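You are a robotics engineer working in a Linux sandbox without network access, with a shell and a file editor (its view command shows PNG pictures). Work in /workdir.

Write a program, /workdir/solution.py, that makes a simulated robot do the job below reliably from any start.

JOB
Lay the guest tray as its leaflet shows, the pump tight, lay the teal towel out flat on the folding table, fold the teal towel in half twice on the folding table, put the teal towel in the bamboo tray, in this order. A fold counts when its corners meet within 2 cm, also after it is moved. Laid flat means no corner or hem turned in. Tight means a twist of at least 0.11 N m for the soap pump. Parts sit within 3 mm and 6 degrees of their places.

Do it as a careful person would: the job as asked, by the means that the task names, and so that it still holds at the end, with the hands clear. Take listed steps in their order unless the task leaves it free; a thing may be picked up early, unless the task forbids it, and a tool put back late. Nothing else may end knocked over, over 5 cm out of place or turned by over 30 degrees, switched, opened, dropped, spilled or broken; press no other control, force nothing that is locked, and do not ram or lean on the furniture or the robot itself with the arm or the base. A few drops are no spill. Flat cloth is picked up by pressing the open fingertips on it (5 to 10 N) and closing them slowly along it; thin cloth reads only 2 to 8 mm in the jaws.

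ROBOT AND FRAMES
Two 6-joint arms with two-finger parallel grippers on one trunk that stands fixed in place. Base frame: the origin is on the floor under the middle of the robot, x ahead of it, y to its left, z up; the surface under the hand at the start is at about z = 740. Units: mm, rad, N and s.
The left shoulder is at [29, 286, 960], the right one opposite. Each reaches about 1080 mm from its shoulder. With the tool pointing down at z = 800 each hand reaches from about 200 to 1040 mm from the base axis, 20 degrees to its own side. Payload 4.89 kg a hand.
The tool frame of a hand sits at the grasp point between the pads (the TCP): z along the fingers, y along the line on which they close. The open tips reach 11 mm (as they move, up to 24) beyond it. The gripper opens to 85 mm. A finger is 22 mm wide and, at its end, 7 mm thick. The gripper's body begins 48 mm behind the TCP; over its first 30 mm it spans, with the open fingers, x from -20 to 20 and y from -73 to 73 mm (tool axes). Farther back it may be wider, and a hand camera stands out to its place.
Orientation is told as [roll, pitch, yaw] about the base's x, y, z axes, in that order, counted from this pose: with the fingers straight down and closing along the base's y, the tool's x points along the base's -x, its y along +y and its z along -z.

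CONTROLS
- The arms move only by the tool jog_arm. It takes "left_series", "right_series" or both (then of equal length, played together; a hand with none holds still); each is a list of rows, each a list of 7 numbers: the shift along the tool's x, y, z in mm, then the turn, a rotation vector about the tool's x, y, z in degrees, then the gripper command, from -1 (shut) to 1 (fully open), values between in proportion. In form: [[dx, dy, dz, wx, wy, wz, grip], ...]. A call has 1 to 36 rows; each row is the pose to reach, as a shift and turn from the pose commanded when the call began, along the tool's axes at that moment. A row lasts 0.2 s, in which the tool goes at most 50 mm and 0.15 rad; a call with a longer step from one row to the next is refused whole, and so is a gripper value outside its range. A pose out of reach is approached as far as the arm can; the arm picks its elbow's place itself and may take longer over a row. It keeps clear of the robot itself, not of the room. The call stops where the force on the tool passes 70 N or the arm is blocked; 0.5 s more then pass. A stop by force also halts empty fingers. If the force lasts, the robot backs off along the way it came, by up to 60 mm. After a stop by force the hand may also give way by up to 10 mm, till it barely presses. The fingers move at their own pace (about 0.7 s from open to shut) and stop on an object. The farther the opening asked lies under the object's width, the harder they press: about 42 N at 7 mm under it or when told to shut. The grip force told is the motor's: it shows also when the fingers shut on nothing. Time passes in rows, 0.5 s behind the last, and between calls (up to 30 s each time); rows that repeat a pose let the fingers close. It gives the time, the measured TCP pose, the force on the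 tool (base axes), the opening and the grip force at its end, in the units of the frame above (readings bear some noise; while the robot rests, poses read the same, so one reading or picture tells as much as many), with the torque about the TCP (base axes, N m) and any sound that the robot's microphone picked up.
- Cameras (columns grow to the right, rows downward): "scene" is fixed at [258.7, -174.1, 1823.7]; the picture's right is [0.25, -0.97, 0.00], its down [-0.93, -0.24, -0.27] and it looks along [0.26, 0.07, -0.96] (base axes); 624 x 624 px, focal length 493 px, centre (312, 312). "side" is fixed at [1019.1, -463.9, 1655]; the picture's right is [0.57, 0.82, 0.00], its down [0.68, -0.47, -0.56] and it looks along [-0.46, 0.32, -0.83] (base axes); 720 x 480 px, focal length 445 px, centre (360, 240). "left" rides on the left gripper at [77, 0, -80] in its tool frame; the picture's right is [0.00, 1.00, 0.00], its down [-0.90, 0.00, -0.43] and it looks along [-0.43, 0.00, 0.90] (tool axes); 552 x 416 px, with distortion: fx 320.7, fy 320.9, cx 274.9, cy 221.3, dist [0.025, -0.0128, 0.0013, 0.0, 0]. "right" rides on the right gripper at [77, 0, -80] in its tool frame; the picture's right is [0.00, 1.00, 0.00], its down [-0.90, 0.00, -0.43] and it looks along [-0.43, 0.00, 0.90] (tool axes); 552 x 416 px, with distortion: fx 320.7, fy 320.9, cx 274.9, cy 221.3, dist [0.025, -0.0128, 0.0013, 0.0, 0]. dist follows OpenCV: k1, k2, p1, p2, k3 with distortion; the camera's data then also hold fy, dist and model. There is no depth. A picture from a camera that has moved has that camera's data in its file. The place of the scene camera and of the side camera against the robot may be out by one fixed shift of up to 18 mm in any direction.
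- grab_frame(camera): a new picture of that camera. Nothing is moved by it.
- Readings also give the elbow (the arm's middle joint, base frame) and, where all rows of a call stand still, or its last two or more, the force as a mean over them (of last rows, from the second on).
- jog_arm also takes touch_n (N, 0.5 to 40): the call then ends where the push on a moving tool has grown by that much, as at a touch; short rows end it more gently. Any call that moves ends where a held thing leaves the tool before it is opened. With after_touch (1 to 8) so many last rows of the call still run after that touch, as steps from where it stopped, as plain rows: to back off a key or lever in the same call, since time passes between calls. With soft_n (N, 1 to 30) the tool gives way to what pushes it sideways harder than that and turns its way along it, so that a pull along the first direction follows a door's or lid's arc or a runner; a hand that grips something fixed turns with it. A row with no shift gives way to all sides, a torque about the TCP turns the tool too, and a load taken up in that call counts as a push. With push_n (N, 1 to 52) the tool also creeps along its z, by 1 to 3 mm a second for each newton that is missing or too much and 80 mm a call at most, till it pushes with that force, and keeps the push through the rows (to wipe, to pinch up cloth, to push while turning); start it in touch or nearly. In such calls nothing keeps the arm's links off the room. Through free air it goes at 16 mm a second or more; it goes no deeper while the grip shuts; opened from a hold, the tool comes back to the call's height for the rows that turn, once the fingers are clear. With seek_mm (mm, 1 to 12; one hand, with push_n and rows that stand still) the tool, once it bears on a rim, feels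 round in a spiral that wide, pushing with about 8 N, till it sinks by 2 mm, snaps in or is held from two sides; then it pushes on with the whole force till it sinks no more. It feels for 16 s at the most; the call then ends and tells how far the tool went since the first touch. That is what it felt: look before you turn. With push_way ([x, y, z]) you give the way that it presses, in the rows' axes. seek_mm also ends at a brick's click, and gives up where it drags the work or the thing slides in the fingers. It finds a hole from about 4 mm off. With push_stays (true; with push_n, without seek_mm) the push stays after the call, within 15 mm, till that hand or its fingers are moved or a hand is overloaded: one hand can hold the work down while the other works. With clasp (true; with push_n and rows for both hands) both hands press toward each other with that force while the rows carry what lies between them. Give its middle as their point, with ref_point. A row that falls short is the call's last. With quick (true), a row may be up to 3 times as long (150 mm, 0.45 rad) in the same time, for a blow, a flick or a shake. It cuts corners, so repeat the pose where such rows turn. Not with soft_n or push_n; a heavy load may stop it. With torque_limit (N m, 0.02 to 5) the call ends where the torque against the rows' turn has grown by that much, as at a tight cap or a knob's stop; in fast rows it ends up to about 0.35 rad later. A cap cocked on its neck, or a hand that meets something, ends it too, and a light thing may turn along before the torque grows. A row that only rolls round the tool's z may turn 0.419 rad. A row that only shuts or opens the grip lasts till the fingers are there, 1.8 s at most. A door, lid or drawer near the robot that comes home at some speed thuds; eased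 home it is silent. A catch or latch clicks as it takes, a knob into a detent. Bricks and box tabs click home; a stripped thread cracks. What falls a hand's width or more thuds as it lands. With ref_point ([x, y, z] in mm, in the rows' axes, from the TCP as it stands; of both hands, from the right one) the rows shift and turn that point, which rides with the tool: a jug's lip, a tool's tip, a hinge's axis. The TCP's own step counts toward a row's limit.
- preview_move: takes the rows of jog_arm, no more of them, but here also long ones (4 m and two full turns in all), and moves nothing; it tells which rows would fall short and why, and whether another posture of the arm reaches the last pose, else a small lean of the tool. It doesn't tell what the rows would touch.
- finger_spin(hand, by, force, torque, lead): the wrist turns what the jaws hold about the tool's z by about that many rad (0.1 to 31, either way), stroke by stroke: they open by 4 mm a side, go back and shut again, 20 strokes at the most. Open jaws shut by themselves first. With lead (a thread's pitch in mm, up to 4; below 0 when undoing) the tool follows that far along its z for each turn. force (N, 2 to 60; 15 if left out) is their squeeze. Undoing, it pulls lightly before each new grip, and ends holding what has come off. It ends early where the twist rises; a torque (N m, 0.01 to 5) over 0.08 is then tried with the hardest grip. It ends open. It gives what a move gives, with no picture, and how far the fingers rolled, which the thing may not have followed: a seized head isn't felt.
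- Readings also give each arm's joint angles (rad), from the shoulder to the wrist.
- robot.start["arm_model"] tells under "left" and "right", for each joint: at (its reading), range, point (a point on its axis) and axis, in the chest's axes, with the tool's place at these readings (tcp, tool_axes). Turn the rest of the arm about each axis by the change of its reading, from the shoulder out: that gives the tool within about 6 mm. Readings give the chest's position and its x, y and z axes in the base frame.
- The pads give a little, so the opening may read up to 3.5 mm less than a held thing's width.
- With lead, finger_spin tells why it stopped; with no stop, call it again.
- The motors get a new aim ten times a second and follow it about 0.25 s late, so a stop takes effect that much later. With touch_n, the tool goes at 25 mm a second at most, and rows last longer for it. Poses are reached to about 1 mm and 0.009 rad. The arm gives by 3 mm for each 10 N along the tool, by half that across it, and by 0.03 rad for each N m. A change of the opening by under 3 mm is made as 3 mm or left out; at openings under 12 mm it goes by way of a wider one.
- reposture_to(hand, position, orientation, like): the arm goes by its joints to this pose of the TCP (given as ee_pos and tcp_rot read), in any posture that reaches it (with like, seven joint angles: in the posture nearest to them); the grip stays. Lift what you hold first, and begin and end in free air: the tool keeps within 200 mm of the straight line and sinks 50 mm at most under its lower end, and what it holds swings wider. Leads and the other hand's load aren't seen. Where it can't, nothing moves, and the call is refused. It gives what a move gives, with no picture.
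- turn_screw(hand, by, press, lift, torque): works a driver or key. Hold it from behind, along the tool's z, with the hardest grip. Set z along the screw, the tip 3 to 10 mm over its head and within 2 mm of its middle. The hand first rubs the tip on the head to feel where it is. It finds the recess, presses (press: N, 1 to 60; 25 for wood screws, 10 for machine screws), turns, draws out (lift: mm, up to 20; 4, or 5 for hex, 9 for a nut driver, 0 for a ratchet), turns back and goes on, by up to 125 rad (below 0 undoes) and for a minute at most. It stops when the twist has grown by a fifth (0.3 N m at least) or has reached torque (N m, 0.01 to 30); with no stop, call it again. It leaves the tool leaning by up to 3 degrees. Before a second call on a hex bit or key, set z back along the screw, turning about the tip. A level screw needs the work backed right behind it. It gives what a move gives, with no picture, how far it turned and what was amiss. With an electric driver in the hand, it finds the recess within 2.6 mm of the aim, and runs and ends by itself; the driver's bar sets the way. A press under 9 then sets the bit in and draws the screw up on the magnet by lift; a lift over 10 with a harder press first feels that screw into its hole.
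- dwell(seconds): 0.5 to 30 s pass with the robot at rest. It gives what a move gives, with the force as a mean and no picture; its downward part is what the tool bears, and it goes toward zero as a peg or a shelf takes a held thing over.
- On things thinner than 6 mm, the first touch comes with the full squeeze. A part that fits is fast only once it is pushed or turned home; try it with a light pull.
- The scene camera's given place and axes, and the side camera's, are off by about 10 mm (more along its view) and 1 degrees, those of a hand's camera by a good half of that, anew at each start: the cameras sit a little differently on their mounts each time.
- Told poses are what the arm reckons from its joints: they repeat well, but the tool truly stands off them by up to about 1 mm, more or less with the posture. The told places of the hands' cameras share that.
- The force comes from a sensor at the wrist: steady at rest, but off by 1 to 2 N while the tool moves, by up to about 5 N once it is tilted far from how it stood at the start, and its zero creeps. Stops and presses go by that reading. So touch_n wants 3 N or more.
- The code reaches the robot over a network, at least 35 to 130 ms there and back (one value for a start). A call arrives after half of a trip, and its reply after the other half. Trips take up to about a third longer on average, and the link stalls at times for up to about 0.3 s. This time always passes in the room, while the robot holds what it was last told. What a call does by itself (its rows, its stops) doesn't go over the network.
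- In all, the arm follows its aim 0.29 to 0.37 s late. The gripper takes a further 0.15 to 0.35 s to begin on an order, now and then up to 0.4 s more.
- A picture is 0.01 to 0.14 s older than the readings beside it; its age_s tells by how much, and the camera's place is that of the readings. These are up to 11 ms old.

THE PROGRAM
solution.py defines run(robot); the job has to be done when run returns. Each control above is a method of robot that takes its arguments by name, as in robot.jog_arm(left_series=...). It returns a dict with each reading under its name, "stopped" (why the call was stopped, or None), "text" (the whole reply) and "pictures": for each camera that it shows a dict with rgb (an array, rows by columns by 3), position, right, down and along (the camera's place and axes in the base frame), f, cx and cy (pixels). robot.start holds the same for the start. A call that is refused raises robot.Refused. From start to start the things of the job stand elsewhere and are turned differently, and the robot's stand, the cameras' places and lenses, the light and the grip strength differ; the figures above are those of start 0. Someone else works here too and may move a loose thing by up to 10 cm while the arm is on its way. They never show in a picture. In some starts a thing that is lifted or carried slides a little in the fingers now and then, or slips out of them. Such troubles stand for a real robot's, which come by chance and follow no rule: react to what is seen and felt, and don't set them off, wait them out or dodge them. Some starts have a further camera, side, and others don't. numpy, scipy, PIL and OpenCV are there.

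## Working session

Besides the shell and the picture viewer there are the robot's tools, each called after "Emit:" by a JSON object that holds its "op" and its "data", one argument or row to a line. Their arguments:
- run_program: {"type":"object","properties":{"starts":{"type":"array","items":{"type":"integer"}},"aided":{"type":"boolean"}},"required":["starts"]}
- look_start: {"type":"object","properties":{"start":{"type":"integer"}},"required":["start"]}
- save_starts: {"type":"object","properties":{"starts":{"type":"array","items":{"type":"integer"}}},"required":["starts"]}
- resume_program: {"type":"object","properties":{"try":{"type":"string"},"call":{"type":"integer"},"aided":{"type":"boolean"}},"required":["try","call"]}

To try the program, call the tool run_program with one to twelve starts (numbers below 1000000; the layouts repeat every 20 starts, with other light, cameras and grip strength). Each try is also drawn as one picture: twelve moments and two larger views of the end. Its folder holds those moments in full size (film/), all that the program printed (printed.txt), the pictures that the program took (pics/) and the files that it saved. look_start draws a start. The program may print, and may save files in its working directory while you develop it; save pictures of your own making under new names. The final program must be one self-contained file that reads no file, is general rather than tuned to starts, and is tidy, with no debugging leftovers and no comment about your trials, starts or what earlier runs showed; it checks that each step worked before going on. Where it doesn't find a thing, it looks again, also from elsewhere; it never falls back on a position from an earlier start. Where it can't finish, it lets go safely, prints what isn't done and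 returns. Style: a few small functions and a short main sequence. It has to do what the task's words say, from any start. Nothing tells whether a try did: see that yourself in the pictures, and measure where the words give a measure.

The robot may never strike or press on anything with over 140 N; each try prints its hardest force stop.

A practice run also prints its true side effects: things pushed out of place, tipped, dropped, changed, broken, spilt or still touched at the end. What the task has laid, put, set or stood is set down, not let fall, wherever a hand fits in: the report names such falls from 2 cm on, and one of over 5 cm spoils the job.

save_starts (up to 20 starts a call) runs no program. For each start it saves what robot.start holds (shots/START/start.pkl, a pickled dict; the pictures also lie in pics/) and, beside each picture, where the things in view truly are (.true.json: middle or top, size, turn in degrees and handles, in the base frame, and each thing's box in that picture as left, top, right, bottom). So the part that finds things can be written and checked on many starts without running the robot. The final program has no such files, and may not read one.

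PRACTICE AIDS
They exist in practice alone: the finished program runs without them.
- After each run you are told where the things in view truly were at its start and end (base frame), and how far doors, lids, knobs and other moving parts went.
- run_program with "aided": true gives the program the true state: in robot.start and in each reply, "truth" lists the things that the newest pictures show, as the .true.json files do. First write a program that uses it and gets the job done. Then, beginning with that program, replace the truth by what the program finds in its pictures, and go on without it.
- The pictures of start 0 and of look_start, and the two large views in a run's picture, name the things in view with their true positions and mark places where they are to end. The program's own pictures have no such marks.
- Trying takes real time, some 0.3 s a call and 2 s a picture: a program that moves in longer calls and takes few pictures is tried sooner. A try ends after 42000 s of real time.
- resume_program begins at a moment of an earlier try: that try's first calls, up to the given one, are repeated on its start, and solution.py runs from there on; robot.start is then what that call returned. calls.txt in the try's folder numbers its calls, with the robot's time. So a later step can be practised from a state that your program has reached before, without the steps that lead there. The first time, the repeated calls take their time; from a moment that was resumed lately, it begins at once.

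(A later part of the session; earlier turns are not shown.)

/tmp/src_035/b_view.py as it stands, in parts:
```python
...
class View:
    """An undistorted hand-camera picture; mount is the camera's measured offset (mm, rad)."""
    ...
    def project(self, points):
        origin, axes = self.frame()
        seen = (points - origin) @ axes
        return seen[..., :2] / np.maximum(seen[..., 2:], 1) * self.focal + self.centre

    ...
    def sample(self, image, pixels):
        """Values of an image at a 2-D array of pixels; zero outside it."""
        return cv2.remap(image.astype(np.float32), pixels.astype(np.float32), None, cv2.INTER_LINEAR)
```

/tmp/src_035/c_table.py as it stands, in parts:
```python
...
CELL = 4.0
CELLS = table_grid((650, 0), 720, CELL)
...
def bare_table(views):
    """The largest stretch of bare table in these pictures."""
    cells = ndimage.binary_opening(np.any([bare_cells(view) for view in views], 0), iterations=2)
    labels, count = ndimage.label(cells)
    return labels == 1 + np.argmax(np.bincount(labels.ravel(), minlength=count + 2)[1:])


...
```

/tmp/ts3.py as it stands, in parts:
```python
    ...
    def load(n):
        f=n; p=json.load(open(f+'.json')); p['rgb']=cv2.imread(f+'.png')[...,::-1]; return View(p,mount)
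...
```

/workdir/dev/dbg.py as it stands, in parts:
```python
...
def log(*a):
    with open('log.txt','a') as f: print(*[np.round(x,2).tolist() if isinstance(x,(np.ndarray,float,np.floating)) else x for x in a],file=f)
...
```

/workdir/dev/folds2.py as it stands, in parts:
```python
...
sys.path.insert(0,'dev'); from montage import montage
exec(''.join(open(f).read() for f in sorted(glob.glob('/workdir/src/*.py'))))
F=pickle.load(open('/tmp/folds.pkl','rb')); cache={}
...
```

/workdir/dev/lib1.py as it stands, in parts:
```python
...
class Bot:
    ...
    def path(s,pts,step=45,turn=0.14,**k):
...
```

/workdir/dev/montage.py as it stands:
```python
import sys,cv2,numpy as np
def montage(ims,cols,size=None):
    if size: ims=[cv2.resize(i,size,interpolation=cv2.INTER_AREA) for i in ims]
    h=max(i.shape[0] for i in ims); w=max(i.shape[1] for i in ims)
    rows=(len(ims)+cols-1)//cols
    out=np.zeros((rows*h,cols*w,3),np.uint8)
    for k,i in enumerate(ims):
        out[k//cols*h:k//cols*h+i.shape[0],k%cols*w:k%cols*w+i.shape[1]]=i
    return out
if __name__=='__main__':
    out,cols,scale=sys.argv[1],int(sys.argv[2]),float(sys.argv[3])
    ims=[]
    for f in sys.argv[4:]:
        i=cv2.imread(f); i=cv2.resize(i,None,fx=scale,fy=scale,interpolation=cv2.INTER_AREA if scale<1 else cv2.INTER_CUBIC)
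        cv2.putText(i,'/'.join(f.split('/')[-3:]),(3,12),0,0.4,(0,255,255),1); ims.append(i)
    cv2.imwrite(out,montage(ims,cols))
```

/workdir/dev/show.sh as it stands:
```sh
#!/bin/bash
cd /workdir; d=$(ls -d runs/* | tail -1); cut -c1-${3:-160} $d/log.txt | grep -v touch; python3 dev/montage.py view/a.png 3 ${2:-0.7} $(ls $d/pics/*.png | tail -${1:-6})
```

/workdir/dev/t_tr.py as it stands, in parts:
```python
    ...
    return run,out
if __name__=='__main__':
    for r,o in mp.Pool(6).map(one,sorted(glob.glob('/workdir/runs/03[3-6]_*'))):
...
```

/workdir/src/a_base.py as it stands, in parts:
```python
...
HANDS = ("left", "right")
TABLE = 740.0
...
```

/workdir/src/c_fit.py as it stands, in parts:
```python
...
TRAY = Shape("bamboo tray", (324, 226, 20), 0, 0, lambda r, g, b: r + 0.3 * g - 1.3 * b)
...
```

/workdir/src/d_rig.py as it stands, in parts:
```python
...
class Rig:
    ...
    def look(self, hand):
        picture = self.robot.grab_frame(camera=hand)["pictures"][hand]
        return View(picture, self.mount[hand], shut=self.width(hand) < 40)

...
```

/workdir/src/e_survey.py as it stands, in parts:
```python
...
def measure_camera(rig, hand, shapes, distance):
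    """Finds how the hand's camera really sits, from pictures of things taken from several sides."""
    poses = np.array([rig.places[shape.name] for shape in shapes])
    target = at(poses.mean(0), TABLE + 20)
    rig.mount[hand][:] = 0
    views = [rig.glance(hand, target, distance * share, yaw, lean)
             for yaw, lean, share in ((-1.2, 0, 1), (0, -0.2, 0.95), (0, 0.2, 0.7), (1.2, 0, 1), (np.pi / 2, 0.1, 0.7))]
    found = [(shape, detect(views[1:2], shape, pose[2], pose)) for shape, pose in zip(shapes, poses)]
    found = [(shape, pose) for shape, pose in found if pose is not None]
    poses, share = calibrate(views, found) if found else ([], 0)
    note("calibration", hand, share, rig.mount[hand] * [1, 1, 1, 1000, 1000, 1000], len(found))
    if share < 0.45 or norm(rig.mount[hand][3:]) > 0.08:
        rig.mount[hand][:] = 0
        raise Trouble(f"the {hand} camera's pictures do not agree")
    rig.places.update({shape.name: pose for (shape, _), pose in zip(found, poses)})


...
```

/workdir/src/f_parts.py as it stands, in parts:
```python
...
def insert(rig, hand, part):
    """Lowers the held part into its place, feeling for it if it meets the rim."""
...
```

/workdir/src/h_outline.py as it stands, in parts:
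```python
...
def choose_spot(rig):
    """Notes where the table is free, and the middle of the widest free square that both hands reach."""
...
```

Emit:
{"op": "run_program", "data": {
  "starts": [4,1001,6,9,0,1013,1003,14,1015,1011,1002,1005],
  "aided": true
}}

```text
start 4: the program ran to its end; ended at 3464 s after 1393 calls; force stops 0; side effects: none; picture: runs/044_start4/film.png
truly, at the start (base frame, mm): bamboo tray middle [552.0, -265.0, 750.0], turned -95.0 degrees; square soap bottle middle [580.0, 321.0, 788.0], turned -94.0 degrees; soap dish middle [493.0, 292.0, 757.0], turned -94.0 degrees; guest soap middle [416.0, 297.0, 755.0], turned -94.0 degrees; soap pump middle [390.0, 370.0, 764.0], turned -37.0 degrees; teal towel middle [578.0, 13.0, 764.0], its own corners [[597.0, 23.0, 743.0], [695.0, 42.0, 754.0], [600.0, -65.0, 788.0], [443.0, 81.0, 743.0]], 23% lying open; folding table top [740.0, -280.0, 740.0], turned -90.0 degrees; bamboo tray top [506.0, -261.0, 745.0], turned -95.0 degrees; soap things tray middle [498.0, 291.0, 773.0], turned -94.0 degrees; guest tray leaflet middle [872.0, -69.0, 873.0], turned -84.0 degrees
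truly, at the end (base frame, mm): bamboo tray middle [552.0, -266.0, 750.0], turned -95.0 degrees; square soap bottle middle [667.0, -215.0, 789.0], turned -97.0 degrees; soap dish middle [659.0, -317.0, 758.0], turned -95.0 degrees; guest soap middle [658.0, -316.0, 778.0], turned -95.0 degrees; soap pump middle [659.0, -214.0, 818.0], turned -96.0 degrees; teal towel middle [502.0, -282.0, 757.0], its own corners [[436.0, -204.0, 748.0], [437.0, -204.0, 756.0], [435.0, -201.0, 762.0], [438.0, -213.0, 772.0]], 26% lying open; folding table top [740.0, -280.0, 740.0], turned -90.0 degrees; bamboo tray top [506.0, -262.0, 745.0], turned -95.0 degrees
Trouble: the left camera's pictures do not agree
Trouble: the towel's corners do not meet
Trouble: stopped in row 3 (right hand): the held thing left the tool; the commanded pose is now the measured one
Trouble: the towel's corners do not meet
Trouble: the towel's corners do not meet
Trouble: the towel's corners do not meet
Trouble: the towel's corners do not meet
Trouble: the towel's corners do not meet
Trouble: the towel's corners do not meet
Trouble: the towel's corners do not meet
The job is done.

start 1001: the program ran to its end; ended at 1459 s after 698 calls; force stops 0; side effects: none; picture: runs/044_start1001/film.png
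truly, at the start (base frame, mm): bamboo tray middle [641.0, -248.0, 750.0], turned -90.0 degrees; square soap bottle middle [674.0, 443.0, 788.0], turned -90.0 degrees; soap dish middle [589.0, 408.0, 757.0], turned -90.0 degrees; guest soap middle [512.0, 407.0, 755.0], turned -90.0 degrees; soap pump middle [465.0, 342.0, 769.0], turned 43.0 degrees; teal towel middle [681.0, 30.0, 764.0], its own corners [[700.0, 43.0, 743.0], [793.0, 69.0, 751.0], [671.0, -39.0, 763.0], [541.0, 83.0, 743.0]], 23% lying open; folding table top [840.0, -180.0, 740.0], turned -90.0 degrees; bamboo tray top [595.0, -248.0, 745.0], turned -90.0 degrees; soap things tray middle [594.0, 408.0, 773.0], turned -90.0 degrees
truly, at the end (base frame, mm): bamboo tray middle [641.0, -249.0, 750.0], turned -90.0 degrees; square soap bottle middle [752.0, -190.0, 789.0], turned -93.0 degrees; soap dish middle [751.0, -292.0, 758.0], turned -90.0 degrees; guest soap middle [751.0, -292.0, 778.0], turned -91.0 degrees; soap pump middle [744.0, -190.0, 818.0], turned -89.0 degrees; teal towel middle [598.0, -259.0, 758.0], its own corners [[531.0, -181.0, 759.0], [535.0, -182.0, 753.0], [528.0, -185.0, 749.0], [533.0, -187.0, 773.0]], 25% lying open; folding table top [840.0, -180.0, 740.0], turned -90.0 degrees; bamboo tray top [595.0, -248.0, 745.0], turned -90.0 degrees
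Trouble: stopped in row 4 (left hand): the held thing left the tool; the commanded pose is now the measured one
Trouble: stopped in row 33 (left hand): the held thing left the tool; the commanded pose is now the measured one
The job is done.

start 6: the program ran to its end; ended at 1093 s after 534 calls; force stops 0; side effects: none; picture: runs/044_start6/film.png
truly, at the start (base frame, mm): bamboo tray middle [458.0, -281.0, 750.0], turned -67.0 degrees; square soap bottle middle [471.0, 373.0, 788.0], turned -90.0 degrees; soap dish middle [386.0, 338.0, 757.0], turned -90.0 degrees; guest soap middle [309.0, 337.0, 755.0], turned -90.0 degrees; soap pump middle [463.0, 303.0, 801.0], turned -90.0 degrees; teal towel middle [455.0, 84.0, 761.0], its own corners [[472.0, 89.0, 743.0], [575.0, 89.0, 754.0], [423.0, 119.0, 780.0], [326.0, 177.0, 743.0]], 24% lying open; folding table top [640.0, -230.0, 740.0], turned -90.0 degrees; bamboo tray top [416.0, -299.0, 745.0], turned -67.0 degrees; guest tray leaflet middle [772.0, -28.0, 873.0], turned -91.0 degrees; soap things tray middle [391.0, 338.0, 773.0], turned -90.0 degrees
truly, at the end (base frame, mm): bamboo tray middle [457.0, -281.0, 750.0], turned -67.0 degrees; square soap bottle middle [537.0, -182.0, 789.0], turned -68.0 degrees; soap dish middle [576.0, -277.0, 758.0], turned -67.0 degrees; guest soap middle [575.0, -276.0, 778.0], turned -68.0 degrees; soap pump middle [529.0, -185.0, 818.0], turned -71.0 degrees; teal towel middle [417.0, -307.0, 758.0], its own corners [[325.0, -262.0, 754.0], [324.0, -263.0, 748.0], [322.0, -272.0, 768.0], [325.0, -260.0, 763.0]], 26% lying open; folding table top [640.0, -230.0, 740.0], turned -90.0 degrees; bamboo tray top [415.0, -298.0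, 745.0], turned -67.0 degrees
The job is done.

start 9: the program ran to its end; ended at 830 s after 399 calls; force stops 0; side effects: none; picture: runs/044_start9/film.png
truly, at the start (base frame, mm): bamboo tray middle [488.0, -331.0, 750.0], turned -79.0 degrees; square soap bottle middle [525.0, 402.0, 788.0], turned -93.0 degrees; soap dish middle [439.0, 372.0, 757.0], turned -93.0 degrees; guest soap middle [362.0, 375.0, 755.0], turned -93.0 degrees; soap pump middle [496.0, 294.0, 771.0], turned -126.0 degrees; teal towel middle [495.0, 67.0, 762.0], its own corners [[514.0, 72.0, 743.0], [614.0, 75.0, 754.0], [448.0, 101.0, 784.0], [375.0, 160.0, 743.0]], 23% lying open; folding table top [690.0, -230.0, 740.0], turned -90.0 degrees; bamboo tray top [443.0, -339.0, 745.0], turned -79.0 degrees; soap things tray middle [444.0, 371.0, 773.0], turned -93.0 degrees; guest tray leaflet middle [846.0, -35.0, 873.0], turned -86.0 degrees
truly, at the end (base frame, mm): bamboo tray middle [488.0, -331.0, 750.0], turned -79.0 degrees; square soap bottle middle [586.0, -251.0, 789.0], turned -81.0 degrees; soap dish middle [604.0, -352.0, 758.0], turned -79.0 degrees; guest soap middle [605.0, -352.0, 778.0], turned -79.0 degrees; soap pump middle [578.0, -253.0, 818.0], turned -77.0 degrees; teal towel middle [439.0, -344.0, 758.0], its own corners [[353.0, -293.0, 761.0], [354.0, -287.0, 754.0], [350.0, -285.0, 748.0], [358.0, -294.0, 770.0]], 25% lying open; folding table top [690.0, -230.0, 740.0], turned -90.0 degrees; bamboo tray top [443.0, -339.0, 745.0], turned -79.0 degrees
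Trouble: stopped in row 4 (right hand): the held thing left the tool; the commanded pose is now the measured one
Trouble: the fingers met something on their way down
Trouble: stopped in row 4 (right hand): the held thing left the tool; the commanded pose is now the measured one
The job is done.

start 0: the program ran to its end; ended at 3428 s after 1292 calls; force stops 0; side effects: none; picture: runs/044_start0/film.png
truly, at the start (base frame, mm): bamboo tray middle [556.0, -456.0, 750.0], turned -100.0 degrees; square soap bottle middle [571.0, 256.0, 788.0], turned -95.0 degrees; soap dish middle [483.0, 228.0, 757.0], turned -95.0 degrees; guest soap middle [406.0, 235.0, 755.0], turned -95.0 degrees; soap pump middle [556.0, 187.0, 801.0], turned -95.0 degrees; teal towel middle [594.0, -110.0, 764.0], its own corners [[611.0, -95.0, 743.0], [705.0, -64.0, 754.0], [593.0, -188.0, 782.0], [456.0, -43.0, 743.0]], 24% lying open; folding table top [740.0, -330.0, 740.0], turned -90.0 degrees; bamboo tray top [511.0, -448.0, 745.0], turned -100.0 degrees; soap things tray middle [488.0, 228.0, 773.0], turned -95.0 degrees; guest tray leaflet middle [886.0, -125.0, 873.0], turned -100.0 degrees
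truly, at the end (base frame, mm): bamboo tray middle [555.0, -454.0, 750.0], turned -100.0 degrees; square soap bottle middle [675.0, -416.0, 789.0], turned -103.0 degrees; soap dish middle [657.0, -516.0, 758.0], turned -101.0 degrees; guest soap middle [655.0, -516.0, 778.0], turned -101.0 degrees; soap pump middle [667.0, -414.0, 818.0], turned -101.0 degrees; teal towel middle [508.0, -458.0, 758.0], its own corners [[462.0, -365.0, 761.0], [458.0, -371.0, 754.0], [457.0, -370.0, 748.0], [451.0, -371.0, 765.0]], 26% lying open; folding table top [740.0, -330.0, 740.0], turned -90.0 degrees; bamboo tray top [510.0, -446.0, 745.0], turned -100.0 degrees
Trouble: the towel's corners do not meet
Trouble: the towel does not come to lie flat
Trouble: the towel does not come to lie flat
Trouble: the towel does not come to lie flat
Trouble: the towel's corners do not meet
Trouble: the towel's corners do not meet
Trouble: the towel's corners do not meet
The job is done.

start 1013: the program ran to its end; ended at 1006 s after 471 calls; force stops 0; side effects: none; picture: runs/044_start1013/film.png
truly, at the start (base frame, mm): bamboo tray middle [632.0, -351.0, 750.0], turned -93.0 degrees; square soap bottle middle [685.0, 298.0, 788.0], turned -89.0 degrees; soap dish middle [601.0, 261.0, 757.0], turned -89.0 degrees; guest soap middle [524.0, 260.0, 755.0], turned -89.0 degrees; soap pump middle [448.0, 303.0, 751.0], turned 173.0 degrees; teal towel middle [662.0, -31.0, 762.0], its own corners [[682.0, -26.0, 743.0], [782.0, -23.0, 752.0], [614.0, 7.0, 788.0], [544.0, 60.0, 743.0]], 24% lying open; folding table top [840.0, -330.0, 740.0], turned -90.0 degrees; bamboo tray top [586.0, -349.0, 745.0], turned -93.0 degrees; soap things tray middle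 [606.0, 262.0, 773.0], turned -89.0 degrees
truly, at the end (base frame, mm): bamboo tray middle [633.0, -352.0, 750.0], turned -94.0 degrees; square soap bottle middle [748.0, -299.0, 789.0], turned -96.0 degrees; soap dish middle [741.0, -400.0, 758.0], turned -94.0 degrees; guest soap middle [741.0, -400.0, 778.0], turned -94.0 degrees; soap pump middle [739.0, -299.0, 818.0], turned -91.0 degrees; teal towel middle [591.0, -358.0, 757.0], its own corners [[520.0, -291.0, 765.0], [525.0, -276.0, 759.0], [520.0, -282.0, 755.0], [521.0, -285.0, 749.0]], 26% lying open; folding table top [840.0, -330.0, 740.0], turned -90.0 degrees; bamboo tray top [587.0, -349.0, 745.0], turned -94.0 degrees
The job is done.

start 1003: the program ran to its end; ended at 2159 s after 1042 calls; force stops 0; side effects: none; picture: runs/044_start1003/film.png
truly, at the start (base frame, mm): bamboo tray middle [552.0, -538.0, 750.0], turned -103.0 degrees; square soap bottle middle [579.0, 249.0, 788.0], turned -88.0 degrees; soap dish middle [495.0, 212.0, 757.0], turned -88.0 degrees; guest soap middle [418.0, 209.0, 755.0], turned -88.0 degrees; soap pump middle [561.0, 100.0, 751.0], turned -106.0 degrees; teal towel middle [532.0, -57.0, 761.0], its own corners [[549.0, -54.0, 743.0], [646.0, -55.0, 751.0], [513.0, -11.0, 774.0], [406.0, 32.0, 743.0]], 25% lying open; folding table top [740.0, -380.0, 740.0], turned -90.0 degrees; bamboo tray top [507.0, -527.0, 745.0], turned -103.0 degrees; soap things tray middle [500.0, 212.0, 773.0], turned -88.0 degrees; guest tray leaflet middle [938.0, -193.0, 873.0], turned -93.0 degrees
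truly, at the end (base frame, mm): bamboo tray middle [552.0, -539.0, 750.0], turned -103.0 degrees; square soap bottle middle [673.0, -505.0, 789.0], turned -105.0 degrees; soap dish middle [650.0, -604.0, 758.0], turned -103.0 degrees; guest soap middle [651.0, -604.0, 778.0], turned -103.0 degrees; soap pump middle [665.0, -503.0, 818.0], turned -100.0 degrees; teal towel middle [506.0, -541.0, 757.0], its own corners [[461.0, -445.0, 759.0], [460.0, -447.0, 753.0], [460.0, -451.0, 748.0], [461.0, -457.0, 766.0]], 26% lying open; folding table top [740.0, -380.0, 740.0], turned -90.0 degrees; bamboo tray top [507.0, -529.0, 745.0], turned -103.0 degrees
Trouble: stopped in row 5 (left hand): the held thing left the tool; the commanded pose is now the measured one
Trouble: stopped in row 5 (right hand): the held thing left the tool; the commanded pose is now the measured one
Trouble: the pump does not get tight
Trouble: stopped in row 6 (left hand): the held thing left the tool; the commanded pose is now the measured one
Trouble: stopped in row 4 (left hand): the held thing left the tool; the commanded pose is now the measured one
The job is done.

start 14: the program ran to its end; ended at 2001 s after 867 calls; force stops 0; side effects: none; picture: runs/044_start14/film.png
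truly, at the start (base frame, mm): bamboo tray middle [565.0, -374.0, 750.0], turned -109.0 degrees; square soap bottle middle [586.0, 375.0, 788.0], turned -89.0 degrees; soap dish middle [501.0, 339.0, 757.0], turned -89.0 degrees; guest soap middle [424.0, 338.0, 755.0], turned -89.0 degrees; soap pump middle [524.0, 271.0, 764.0], turned 84.0 degrees; teal towel middle [568.0, -29.0, 761.0], its own corners [[586.0, -24.0, 743.0], [686.0, -4.0, 754.0], [533.0, 1.0, 778.0], [428.0, 43.0, 743.0]], 24% lying open; folding table top [740.0, -280.0, 740.0], turned -90.0 degrees; bamboo tray top [522.0, -359.0, 745.0], turned -109.0 degrees; soap things tray middle [506.0, 339.0, 773.0], turned -89.0 degrees
truly, at the end (base frame, mm): bamboo tray middle [565.0, -374.0, 750.0], turned -109.0 degrees; square soap bottle middle [689.0, -354.0, 789.0], turned -111.0 degrees; soap dish middle [655.0, -450.0, 758.0], turned -109.0 degrees; guest soap middle [656.0, -450.0, 778.0], turned -109.0 degrees; soap pump middle [681.0, -351.0, 818.0], turned -107.0 degrees; teal towel middle [517.0, -370.0, 758.0], its own corners [[473.0, -274.0, 753.0], [474.0, -274.0, 759.0], [473.0, -285.0, 772.0], [477.0, -281.0, 748.0]], 26% lying open; folding table top [740.0, -280.0, 740.0], turned -90.0 degrees; bamboo tray top [521.0, -359.0, 745.0], turned -109.0 degrees
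Trouble: stopped in row 27 (left hand): the held thing left the tool; the commanded pose is now the measured one
Trouble: the towel's corners do not meet
Trouble: the towel's corners do not meet
Trouble: the towel's corners do not meet
Trouble: the fingers did not get the cloth
The job is done.

start 1015: the program ran to its end; ended at 1590 s after 753 calls; force stops 0; side effects: none; picture: runs/044_start1015/film.png
truly, at the start (base frame, mm): bamboo tray middle [566.0, -337.0, 750.0], turned -76.0 degrees; square soap bottle middle [570.0, 450.0, 788.0], turned -90.0 degrees; soap dish middle [484.0, 416.0, 757.0], turned -90.0 degrees; guest soap middle [407.0, 416.0, 755.0], turned -90.0 degrees; soap pump middle [561.0, 380.0, 801.0], turned -90.0 degrees; teal towel middle [579.0, 85.0, 761.0], its own corners [[599.0, 90.0, 742.0], [697.0, 114.0, 755.0], [534.0, 109.0, 779.0], [437.0, 151.0, 743.0]], 24% lying open; folding table top [740.0, -180.0, 740.0], turned -90.0 degrees; bamboo tray top [521.0, -348.0, 745.0], turned -76.0 degrees; soap things tray middle [489.0, 416.0, 773.0], turned -90.0 degrees; guest tray leaflet middle [905.0, 4.0, 873.0], turned -82.0 degrees
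truly, at the end (base frame, mm): bamboo tray middle [566.0, -336.0, 750.0], turned -76.0 degrees; square soap bottle middle [658.0, -251.0, 789.0], turned -78.0 degrees; soap dish middle [684.0, -350.0, 758.0], turned -76.0 degrees; guest soap middle [685.0, -350.0, 778.0], turned -76.0 degrees; soap pump middle [650.0, -252.0, 818.0], turned -79.0 degrees; teal towel middle [524.0, -355.0, 757.0], its own corners [[435.0, -315.0, 771.0], [437.0, -299.0, 762.0], [437.0, -298.0, 756.0], [437.0, -303.0, 750.0]], 26% lying open; folding table top [740.0, -180.0, 740.0], turned -90.0 degrees; bamboo tray top [521.0, -348.0, 745.0], turned -76.0 degrees
Trouble: the right hand met something at the pump
The job is done.

start 1011: the program ran to its end; ended at 658 s after 300 calls; force stops 0; side effects: none; picture: runs/044_start1011/film.png
truly, at the start (base frame, mm): bamboo tray middle [501.0, -410.0, 750.0], turned -71.0 degrees; square soap bottle middle [535.0, 210.0, 788.0], turned -96.0 degrees; soap dish middle [447.0, 185.0, 757.0], turned -96.0 degrees; guest soap middle [370.0, 193.0, 755.0], turned -96.0 degrees; soap pump middle [519.0, 142.0, 801.0], turned -96.0 degrees; teal towel middle [495.0, -97.0, 761.0], its own corners [[513.0, -93.0, 743.0], [615.0, -90.0, 754.0], [463.0, -63.0, 778.0], [368.0, -5.0, 743.0]], 24% lying open; folding table top [690.0, -380.0, 740.0], turned -90.0 degrees; bamboo tray top [457.0, -425.0, 745.0], turned -71.0 degrees; soap things tray middle [452.0, 184.0, 773.0], turned -96.0 degrees; guest tray leaflet middle [847.0, -173.0, 873.0], turned -90.0 degrees
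truly, at the end (base frame, mm): bamboo tray middle [502.0, -411.0, 750.0], turned -71.0 degrees; square soap bottle middle [588.0, -318.0, 789.0], turned -73.0 degrees; soap dish middle [620.0, -415.0, 758.0], turned -71.0 degrees; guest soap middle [621.0, -415.0, 778.0], turned -71.0 degrees; soap pump middle [580.0, -321.0, 818.0], turned -70.0 degrees; teal towel middle [463.0, -434.0, 758.0], its own corners [[377.0, -383.0, 760.0], [370.0, -390.0, 758.0], [370.0, -381.0, 748.0], [378.0, -393.0, 767.0]], 25% lying open; folding table top [690.0, -380.0, 740.0], turned -90.0 degrees; bamboo tray top [458.0, -425.0, 745.0], turned -71.0 degrees
The job is done.

start 1002: the program ran to its end; ended at 642 s after 300 calls; force stops 0; side effects: none; picture: runs/044_start1002/film.png
truly, at the start (base frame, mm): bamboo tray middle [547.0, -249.0, 750.0], turned -95.0 degrees; square soap bottle middle [566.0, 396.0, 788.0], turned -83.0 degrees; soap dish middle [485.0, 351.0, 757.0], turned -83.0 degrees; guest soap middle [409.0, 342.0, 755.0], turned -83.0 degrees; soap pump middle [566.0, 325.0, 801.0], turned -83.0 degrees; teal towel middle [536.0, 60.0, 761.0], its own corners [[554.0, 64.0, 743.0], [656.0, 66.0, 754.0], [503.0, 94.0, 779.0], [408.0, 151.0, 743.0]], 24% lying open; folding table top [740.0, -230.0, 740.0], turned -90.0 degrees; bamboo tray top [501.0, -245.0, 745.0], turned -95.0 degrees; soap things tray middle [490.0, 351.0, 773.0], turned -83.0 degrees; guest tray leaflet middle [906.0, -19.0, 873.0], turned -87.0 degrees
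truly, at the end (base frame, mm): bamboo tray middle [546.0, -248.0, 750.0], turned -96.0 degrees; square soap bottle middle [663.0, -200.0, 789.0], turned -98.0 degrees; soap dish middle [651.0, -302.0, 758.0], turned -96.0 degrees; guest soap middle [650.0, -301.0, 778.0], turned -97.0 degrees; soap pump middle [654.0, -200.0, 818.0], turned -93.0 degrees; teal towel middle [501.0, -249.0, 758.0], its own corners [[446.0, -162.0, 760.0], [444.0, -163.0, 754.0], [441.0, -163.0, 748.0], [446.0, -173.0, 765.0]], 26% lying open; folding table top [740.0, -230.0, 740.0], turned -90.0 degrees; bamboo tray top [500.0, -243.0, 745.0], turned -96.0 degrees
The job is done.

start 1005: the program ran to its end; ended at 882 s after 407 calls; force stops 0; side effects: none; picture: runs/044_start1005/film.png
truly, at the start (base frame, mm): bamboo tray middle [512.0, -409.0, 750.0], turned -72.0 degrees; square soap bottle middle [516.0, 247.0, 788.0], turned -89.0 degrees; soap dish middle [432.0, 211.0, 757.0], turned -89.0 degrees; guest soap middle [355.0, 209.0, 755.0], turned -89.0 degrees; soap pump middle [440.0, 295.0, 752.0], turned -165.0 degrees; teal towel middle [503.0, -156.0, 763.0], its own corners [[525.0, -144.0, 743.0], [618.0, -119.0, 754.0], [506.0, -240.0, 768.0], [369.0, -94.0, 743.0]], 24% lying open; folding table top [690.0, -380.0, 740.0], turned -90.0 degrees; bamboo tray top [469.0, -423.0, 745.0], turned -72.0 degrees; soap things tray middle [437.0, 211.0, 773.0], turned -89.0 degrees; guest tray leaflet middle [879.0, -168.0, 873.0], turned -81.0 degrees
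truly, at the end (base frame, mm): bamboo tray middle [513.0, -409.0, 750.0], turned -72.0 degrees; square soap bottle middle [600.0, -318.0, 789.0], turned -74.0 degrees; soap dish middle [631.0, -415.0, 758.0], turned -73.0 degrees; guest soap middle [631.0, -416.0, 778.0], turned -73.0 degrees; soap pump middle [591.0, -320.0, 818.0], turned -77.0 degrees; teal towel middle [473.0, -427.0, 757.0], its own corners [[390.0, -370.0, 761.0], [381.0, -372.0, 756.0], [381.0, -376.0, 748.0], [394.0, -378.0, 768.0]], 26% lying open; folding table top [690.0, -380.0, 740.0], turned -90.0 degrees; bamboo tray top [469.0, -423.0, 745.0], turned -72.0 degrees
The job is done.
```

```bash
cd /workdir; grep -E "flat\?|trouble|stretched|TRUE" runs/044_start0/log.txt | cut -c1-120 | head -150
```

```text
 405.0 flat? 3 [223.37, 115.29, 247.98, 33.43] 0.2 15.47 -0.17 12.6 132.91
 431.6 stretched 375.2 [2.3, 3.7]
 449.4 flat? 3 [263.12, 285.11, 125.05, 294.67] 0.5 154.8 0.04 7.67 73.73
 474.2 stretched 234.6 [2.8, 3.2]
 489.6 flat? 4 [299.34, 253.99, 283.94, 256.04] 0.87 0.61 -0.01 12.73 63.15
 513.5 stretched 283.01 [2.8, 3.9]
 533.1 flat? 4 [297.46, 301.34, 291.99, 293.8] 1.04 3.24 -0.01 6.21 65.23
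 567.6 TRUE fold1 12.65
 595.2 TRUE fold2 16.0
 628.9 trouble fold_and_stow Trouble("the towel's corners do not meet") 
 644.5 flat? 2 [314.65, 110.64, 371.17, 10.31] 0.41 59.73 0.41 0.0 8.63
 669.3 stretched 316.3 [2.3, 8.1]
 684.7 flat? 1 [398.72, 22.99, 390.13, 7.43] 0.45 9.03 -0.72 2.72 106.41
 711.8 stretched 258.61 [3.7, 3.2]
 733.2 flat? 2 [7.02, 418.07, 9.36, 412.98] 0.5 2.8 -0.74 0.0 8.87
 757.9 stretched 259.1 [3.9, 2.8]
 772.9 flat? 2 [9.16, 413.63, 6.7, 413.68] 0.49 1.64 -0.61 0.0 0.21
 799.4 stretched 263.0 [3.9, 5.3]
 821.7 flat? 2 [3.72, 422.36, 22.91, 411.19] 0.53 11.4 0.69 0.0 114.03
 861.4 flat? 2 [364.0, 28.3, 356.52, 63.52] 0.4 7.86 -0.63 25.44 107.55
 883.2 stretched 277.9 [2.8, 3.9]
 898.2 flat? 3 [189.21, 299.43, 223.22, 285.25] 0.68 49.93 0.04 0.0 26.45
 923.2 stretched 286.1 [2.3, 4.8]
 938.3 flat? 4 [180.7, 300.25, 271.86, 292.87] 0.78 49.91 -0.26 0.0 33.16
 959.3 stretched 257.7 [3.9, 5.3]
 974.5 flat? 4 [212.7, 299.93, 257.31, 279.23] 0.8 28.0 -0.18 0.0 16.26
 999.7 stretched 272.0 [3.7, 2.3]
1014.8 flat? 4 [301.23, 297.75, 296.92, 298.31] 1.03 9.13 -0.03 0.0 0.0
1040.6 stretched 276.6 [3.9, 2.3]
1060.2 flat? 4 [293.64, 299.38, 295.88, 293.97] 1.04 6.03 0.03 0.0 20.54
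1084.4 stretched 280.4 [2.3, 4.4]
1104.2 flat? 4 [292.35, 299.5, 297.13, 289.42] 1.03 11.3 -0.09 0.0 13.27
1136.3 stretched 261.1 [2.3, 3.7]
1151.4 flat? 4 [291.83, 293.05, 289.68, 298.27] 1.03 5.41 0.02 0.0 20.31
1175.5 stretched 263.33 [2.3, 3.9]
1194.8 flat? 4 [296.6, 295.45, 298.39, 288.58] 1.04 6.84 -0.06 0.0 18.63
1215.8 stretched 267.41 [3.9, 3.7]
1228.1 trouble fold_and_stow Trouble('the towel does not come to lie flat') 
1245.8 flat? 3 [294.38, 290.17, 291.76, 293.68] 1.01 11.73 -0.03 0.0 11.97
1272.9 stretched 258.61 [3.9, 3.2]
1292.5 flat? 4 [294.34, 301.75, 283.85, 287.1] 1.02 8.92 0.04 0.0 32.93
1318.2 stretched 268.91 [3.9, 3.9]
1333.3 flat? 4 [292.71, 287.25, 295.61, 301.27] 1.03 1.8 -0.05 0.0 24.67
1360.5 stretched 267.6 [3.9, 4.8]
1380.5 flat? 4 [290.87, 300.88, 289.96, 291.46] 1.02 5.53 0.06 0.0 40.62
1410.4 stretched 266.51 [3.9, 3.7]
1425.2 flat? 4 [290.61, 288.57, 297.21, 297.53] 1.02 1.81 -0.08 0.0 23.73
1449.8 stretched 253.5 [3.9, 3.7]
1469.1 flat? 4 [295.0, 300.76, 286.86, 285.54] 1.02 9.07 0.03 0.0 34.56
1493.7 stretched 271.71 [3.7, 3.9]
1508.7 flat? 4 [292.96, 287.69, 291.13, 301.53] 1.03 4.57 -0.03 0.0 29.65
1533.7 stretched 266.03 [3.9, 3.7]
1553.7 flat? 4 [296.71, 300.54, 283.93, 285.93] 1.02 12.47 0.04 0.0 34.61
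1578.6 stretched 275.4 [2.3, 3.9]
1593.4 flat? 4 [292.96, 295.7, 297.5, 302.66] 1.03 12.02 0.08 0.0 81.93
1615.0 stretched 255.1 [2.3, 3.7]
1629.3 flat? 4 [291.12, 291.81, 297.29, 301.56] 1.03 8.55 0.04 0.0 61.59
1655.5 stretched 280.9 [2.3, 3.9]
1675.0 flat? 4 [296.25, 299.42, 297.25, 291.94] 1.04 9.62 -0.09 0.0 36.17
1699.6 stretched 272.2 [5.3, 3.7]
1714.4 flat? 4 [291.97, 292.0, 296.98, 300.05] 1.03 1.92 -0.0 0.03 48.84
1743.7 stretched 243.11 [2.8, 3.9]
1759.8 flat? 4 [292.86, 277.38, 262.58, 302.68] 0.96 9.04 -0.03 0.0 47.42
1784.9 stretched 282.2 [6.0, 3.2]
1800.2 flat? 4 [296.43, 291.11, 290.49, 289.4] 1.03 13.3 0.02 0.0 45.13
1830.2 stretched 248.8 [3.7, 4.4]
1842.5 trouble fold_and_stow Trouble('the towel does not come to lie flat') 
1859.2 flat? 4 [292.26, 278.59, 291.33, 295.79] 1.01 3.68 -0.04 0.0 53.21
1883.9 stretched 282.2 [3.9, 3.7]
1900.8 flat? 4 [291.38, 301.15, 291.37, 290.48] 1.02 7.8 -0.06 0.18 23.23
1925.6 stretched 275.8 [3.9, 2.8]
1945.1 flat? 4 [297.81, 296.65, 282.68, 290.2] 1.01 12.64 0.07 0.0 22.8
1969.6 stretched 257.0 [3.7, 3.7]
1985.5 flat? 3 [285.82, 280.53, 291.39, 299.98] 1.01 10.8 0.05 0.0 50.54
2013.1 stretched 261.61 [3.2, 3.9]
2032.5 flat? 4 [294.46, 301.01, 289.27, 285.62] 1.02 4.07 -0.05 0.14 19.62
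2063.8 stretched 241.8 [3.9, 3.7]
2078.5 flat? 3 [289.81, 278.23, 242.96, 295.26] 0.92 43.64 0.02 0.0 21.71
2099.5 stretched 269.8 [3.9, 3.2]
2114.5 flat? 4 [293.26, 288.84, 243.66, 296.33] 0.96 35.74 0.1 0.0 24.4
2139.4 stretched 293.8 [6.9, 4.8]
2154.3 flat? 4 [296.91, 257.65, 234.13, 297.79] 0.92 22.15 0.17 0.0 4.21
2181.3 stretched 270.51 [3.7, 5.3]
2196.8 flat? 4 [299.19, 294.99, 284.48, 302.43] 1.02 6.52 -0.05 0.0 12.14
2224.0 stretched 262.6 [4.4, 2.8]
2243.9 flat? 4 [298.03, 297.08, 284.66, 288.9] 1.02 2.07 0.03 0.0 22.54
2265.1 stretched 255.5 [2.8, 4.4]
2279.8 flat? 4 [287.62, 286.48, 294.53, 297.89] 1.03 6.48 0.0 0.0 24.73
2308.5 stretched 246.3 [3.9, 3.2]
2323.3 flat? 4 [294.81, 285.24, 287.72, 298.22] 1.02 4.37 0.01 0.0 26.42
2347.1 stretched 233.91 [3.9, 3.9]
2367.2 flat? 4 [289.12, 304.81, 259.19, 281.86] 0.94 15.61 -0.0 0.0 16.14
2391.9 stretched 276.4 [4.4, 5.3]
2406.7 flat? 4 [296.75, 285.77, 264.52, 299.82] 0.98 11.44 -0.02 0.0 24.24
2434.3 stretched 276.4 [3.9, 3.7]
2448.3 trouble fold_and_stow Trouble('the towel does not come to lie flat') 
2464.3 flat? 4 [297.18, 299.34, 293.44, 289.67] 1.02 9.76 -0.08 6.48 28.15
2500.5 TRUE fold1 15.81
2528.5 TRUE fold2 20.1
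2561.2 trouble fold_and_stow Trouble("the towel's corners do not meet") 
2577.2 flat? 3 [137.1, 99.63, 185.96, 206.54] 0.26 104.59 -0.67 56.43 61.58
2599.5 stretched 258.5 [3.9, 6.4]
2616.1 flat? 3 [313.41, 13.21, 277.07, 237.62] 0.41 51.57 0.74 97.67 127.42
2645.1 stretched 376.0 [5.5, 4.4]
2666.8 flat? 1 [38.48, 388.1, 6.4, 390.42] 0.34 0.26 0.74 65.74 101.66
2691.3 stretched 248.7 [3.7, 6.9]
2706.5 flat? 3 [222.76, 299.22, 229.06, 256.83] 0.72 44.49 0.04 62.62 93.67
2729.6 stretched 256.2 [2.8, 3.2]
2744.6 flat? 3 [252.02, 294.02, 274.52, 300.15] 0.95 35.65 0.18 66.4 68.44
2769.6 stretched 264.1 [3.9, 3.7]
2784.7 flat? 3 [301.54, 300.42, 291.64, 283.84] 1.04 12.34 0.0 43.47 88.4
2806.6 stretched 261.4 [2.8, 3.7]
2821.6 flat? 4 [286.51, 291.11, 288.51, 298.06] 1.03 5.25 0.02 47.16 94.4
2857.7 TRUE fold1 17.09
2886.0 TRUE fold2 17.46
2938.3 TRUE tray 18.68
2965.7 trouble fold_and_stow Trouble("the towel's corners do not meet") 
2981.2 flat? 4 [153.9, 150.39, 110.91, 214.65] 0.31 36.89 0.75 53.95 172.11
3003.4 stretched 189.92 [6.0, 4.4]
3023.5 flat? 2 [200.9, 109.93, 260.42, 204.83] 0.48 27.91 0.01 55.08 86.26
3048.7 stretched 351.7 [3.7, 3.9]
3064.7 flat? 4 [293.67, 83.46, 336.89, 280.5] 0.59 86.52 -0.33 45.39 81.77
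3092.1 stretched 270.1 [4.4, 4.4]
3114.3 flat? 4 [300.66, 301.24, 291.5, 291.56] 1.03 11.58 0.07 38.43 94.81
3149.5 TRUE fold1 10.44
3178.0 TRUE fold2 27.89
3211.1 trouble fold_and_stow Trouble("the towel's corners do not meet") 
3229.5 flat? 2 [154.81, 216.63, 102.37, 298.12] 0.4 52.31 -0.71 52.36 64.05
3254.8 stretched 375.5 [2.3, 2.8]
3270.8 flat? 1 [409.71, 60.42, 385.18, 13.21] 0.43 19.39 -0.77 60.46 112.6
3293.5 stretched 260.0 [2.3, 3.9]
3308.4 flat? 4 [282.97, 283.37, 290.67, 300.58] 1.0 0.14 0.04 49.65 74.74
3344.4 TRUE fold1 6.08
3372.7 TRUE fold2 15.26
3424.3 TRUE tray 12.53
```

```bash
cd /workdir; for d in runs/044_start*; do echo ${d#runs/} $(grep "on bottle" $d/log.txt | awk '{print $(NF-1)}') " | taps" $(grep -c " tap " $d/log.txt) "| lifts" $(grep -c "flat?" $d/log.txt) "|" $(grep -E " done " $d/log.txt | awk '{print $1}'); done; cat dev/plot.py
```

```text
044_start0 -0.16  | taps 2 | lifts 61 | 42.8 106.9 263.5 340.2 395.6 3424.3
044_start1001 -6.6 -5.63 0.35  | taps 9 | lifts 3 | 43.5 144.7 863.4 961.9 1241.4 1455.7
044_start1002 3.61  | taps 2 | lifts 4 | 44.2 127.6 285.0 341.4 393.9 638.3
044_start1003 -10.39 -7.33 1.69  | taps 55 | lifts 4 | 43.3 127.5 1769.2 1829.3 1888.7 2156.1
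044_start1005 -9.16 -2.14  | taps 4 | lifts 3 | 43.5 108.0 545.8 601.1 659.4 878.4
044_start1011 3.29  | taps 2 | lifts 4 | 43.3 107.0 267.9 346.3 403.6 654.8
044_start1013 7.63 4.64  | taps 9 | lifts 3 | 45.6 154.8 685.5 742.8 793.7 1002.4
044_start1015 -6.49 -4.54 6.45 -2.59  | taps 13 | lifts 4 | 40.6 136.7 1144.8 1238.8 1325.5 1586.9
044_start14 7.87 -6.12 0.86  | taps 8 | lifts 19 | 42.3 135.5 869.6 931.9 986.7 1997.8
044_start4 -7.77 0.25  | taps 5 | lifts 50 | 151.1 216.2 636.8 695.0 760.8 3460.1
044_start6 -7.4 -4.41 -0.4  | taps 10 | lifts 4 | 43.6 110.5 712.9 789.4 844.9 1089.6
044_start9 0.56  | taps 4 | lifts 3 | 42.4 114.6 335.1 389.7 611.4 827.1
import pickle,glob,sys,cv2,numpy as np
from montage import montage
run=sys.argv[1]; only=sys.argv[2].split(',') if len(sys.argv)>2 and sys.argv[2] else None; size=int(sys.argv[3]) if len(sys.argv)>3 else 220
ims=[]
for d in sorted(glob.glob(f'/workdir/runs/{run}_start*'),key=lambda s:int(s.split('start')[1])):
    s=d.split('start')[1]
    if only and s not in only: continue
    try: D=pickle.load(open(d+'/data.pkl','rb'))
    except FileNotFoundError: continue
    for k,e in enumerate(D):
        a,b=e['ims']; n=a.shape[0]; y=np.arange(n)[None,:]*1.5-300+e['spot'][1]
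        im=np.where((((y>e['outline'][:,1].mean())&a.any(2))|~b.any(2))[...,None],a,b)[::-1,::-1,::-1].copy()
        px=lambda p:tuple(int(v) for v in (n-1-(np.array(p[:2])-e['spot']+300)/1.5)[::-1])
        for i,c in enumerate(e['tw']['own_corners']): cv2.circle(im,px(c),5,(0,0,255),-1); cv2.putText(im,str(i),px(np.array(c[:2])+[0,-8]),0,0.6,(255,255,255),2)
        for p in e.get('pair',[]): cv2.arrowedLine(im,px(p[0]-30*p[1]),px(p[0]+25*p[1]),(0,255,255),3)
        im=cv2.resize(im[30:-30,30:-30],(size,size),interpolation=cv2.INTER_AREA)
        cv2.putText(im,f"{s}.{k} {e['tw']['lies_open']} {e.get('act')}",(2,14),0,0.5,(0,255,255),1); ims.append(im)
cv2.imwrite('/workdir/view/a.png',montage(ims,1560//size)); print(len(ims))
```

```bash
cd /workdir; ls -l --time-style=full-iso runs/044_start*/log.txt | awk '{print $7,$9}'; cat > /tmp/tf.py <<'E'
import pickle,glob,json,sys,cv2,re,numpy as np
sys.path.insert(0,'dev'); from montage import montage
exec(''.join(open(f).read() for f in sorted(glob.glob('/workdir/src/*.py'))))
def overviews(d):
    L=open(d+'/log.txt').read().split('\n')
    mount={h:np.array(eval((l:=[l for l in L if 'calibration '+h in l][-1])[l.index('['):l.index(']')+1]))/[1,1,1,1000,1000,1000] for h in HANDS}
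    P=sorted([p[:-4] for p in glob.glob(d+'/pics/*.png') if '/000_' not in p],key=lambda p:int(p.split('/')[-1].split('_')[0]))
    T=[float(l.split()[1]) for l in open(d+'/calls.txt') if 'grab_frame' in l]
    t0=float([l for l in L if 'done the soap' in l][0].split()[0])
    J=[json.load(open(p+'.json')) for p in P]
    idx=[k for k,j in enumerate(J) if j['position'][2]>1310 and T[k]>t0]
    out=[]
    for k in range(0,len(idx)-3,4):
        vs=[]
        for i in idx[k:k+4]:
            p=dict(J[i]); p['rgb']=cv2.imread(P[i]+'.png')[...,::-1]; vs.append(View(p,mount[P[i].split('_')[-1]]))
        out.append((T[idx[k]],vs))
    return out,np.array(eval((l:=[l for l in L if ' tray [' in l][-1])[l.index('['):l.index(']')+1]))
if __name__=='__main__':
  O,tray=overviews(sys.argv[1])
  class R: pass
  rig=R(); rig.free=np.inf; rig.places={TRAY.name:tray}; ims=[]
  for t,vs in O:
    def overview(rig): rig.bare=bare_table(vs); return vs
    choose_spot(rig)
    top=np.zeros(CELLS.shape[:2]+(3,),np.float32)
    for v in vs[::-1]:
        px=v.project(np.insert(CELLS,2,TABLE,axis=2)); m=v.sample(v.clear,px)>0.99; top[m]=v.sample(v.rgb,px)[m]
    top[rig.free==0]=0.55*top[rig.free==0]+[100,0,0]
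    im=np.uint8(top[...,::-1]).copy(); s=((rig.spot-CELLS[0,0])/CELL).astype(int)
    cv2.rectangle(im,(s[1]-37,s[0]-37),(s[1]+37,s[0]+37),(0,255,255),1)
    im=cv2.resize(im[60:260,70:270][::-1,::-1],None,fx=1.9,fy=1.9); cv2.putText(im,'%d %s'%(t,rig.spot),(3,15),0,0.5,(255,255,255),1); ims.append(im)
  cv2.imwrite('view/a.png',montage(ims,4))
E
python3 /tmp/tf.py runs/044_start0
```

```text
13:48:18.070149383 runs/044_start0/log.txt
11:33:27.621545647 runs/044_start1001/log.txt
11:18:52.925055936 runs/044_start1002/log.txt
11:49:33.203066374 runs/044_start1003/log.txt
11:22:34.546836432 runs/044_start1005/log.txt
11:20:09.756451220 runs/044_start1011/log.txt
11:24:07.735220305 runs/044_start1013/log.txt
11:38:34.151961114 runs/044_start1015/log.txt
12:13:02.285001517 runs/044_start14/log.txt
13:30:25.941010987 runs/044_start4/log.txt
11:27:32.721104292 runs/044_start6/log.txt
11:20:42.476637883 runs/044_start9/log.txt
```

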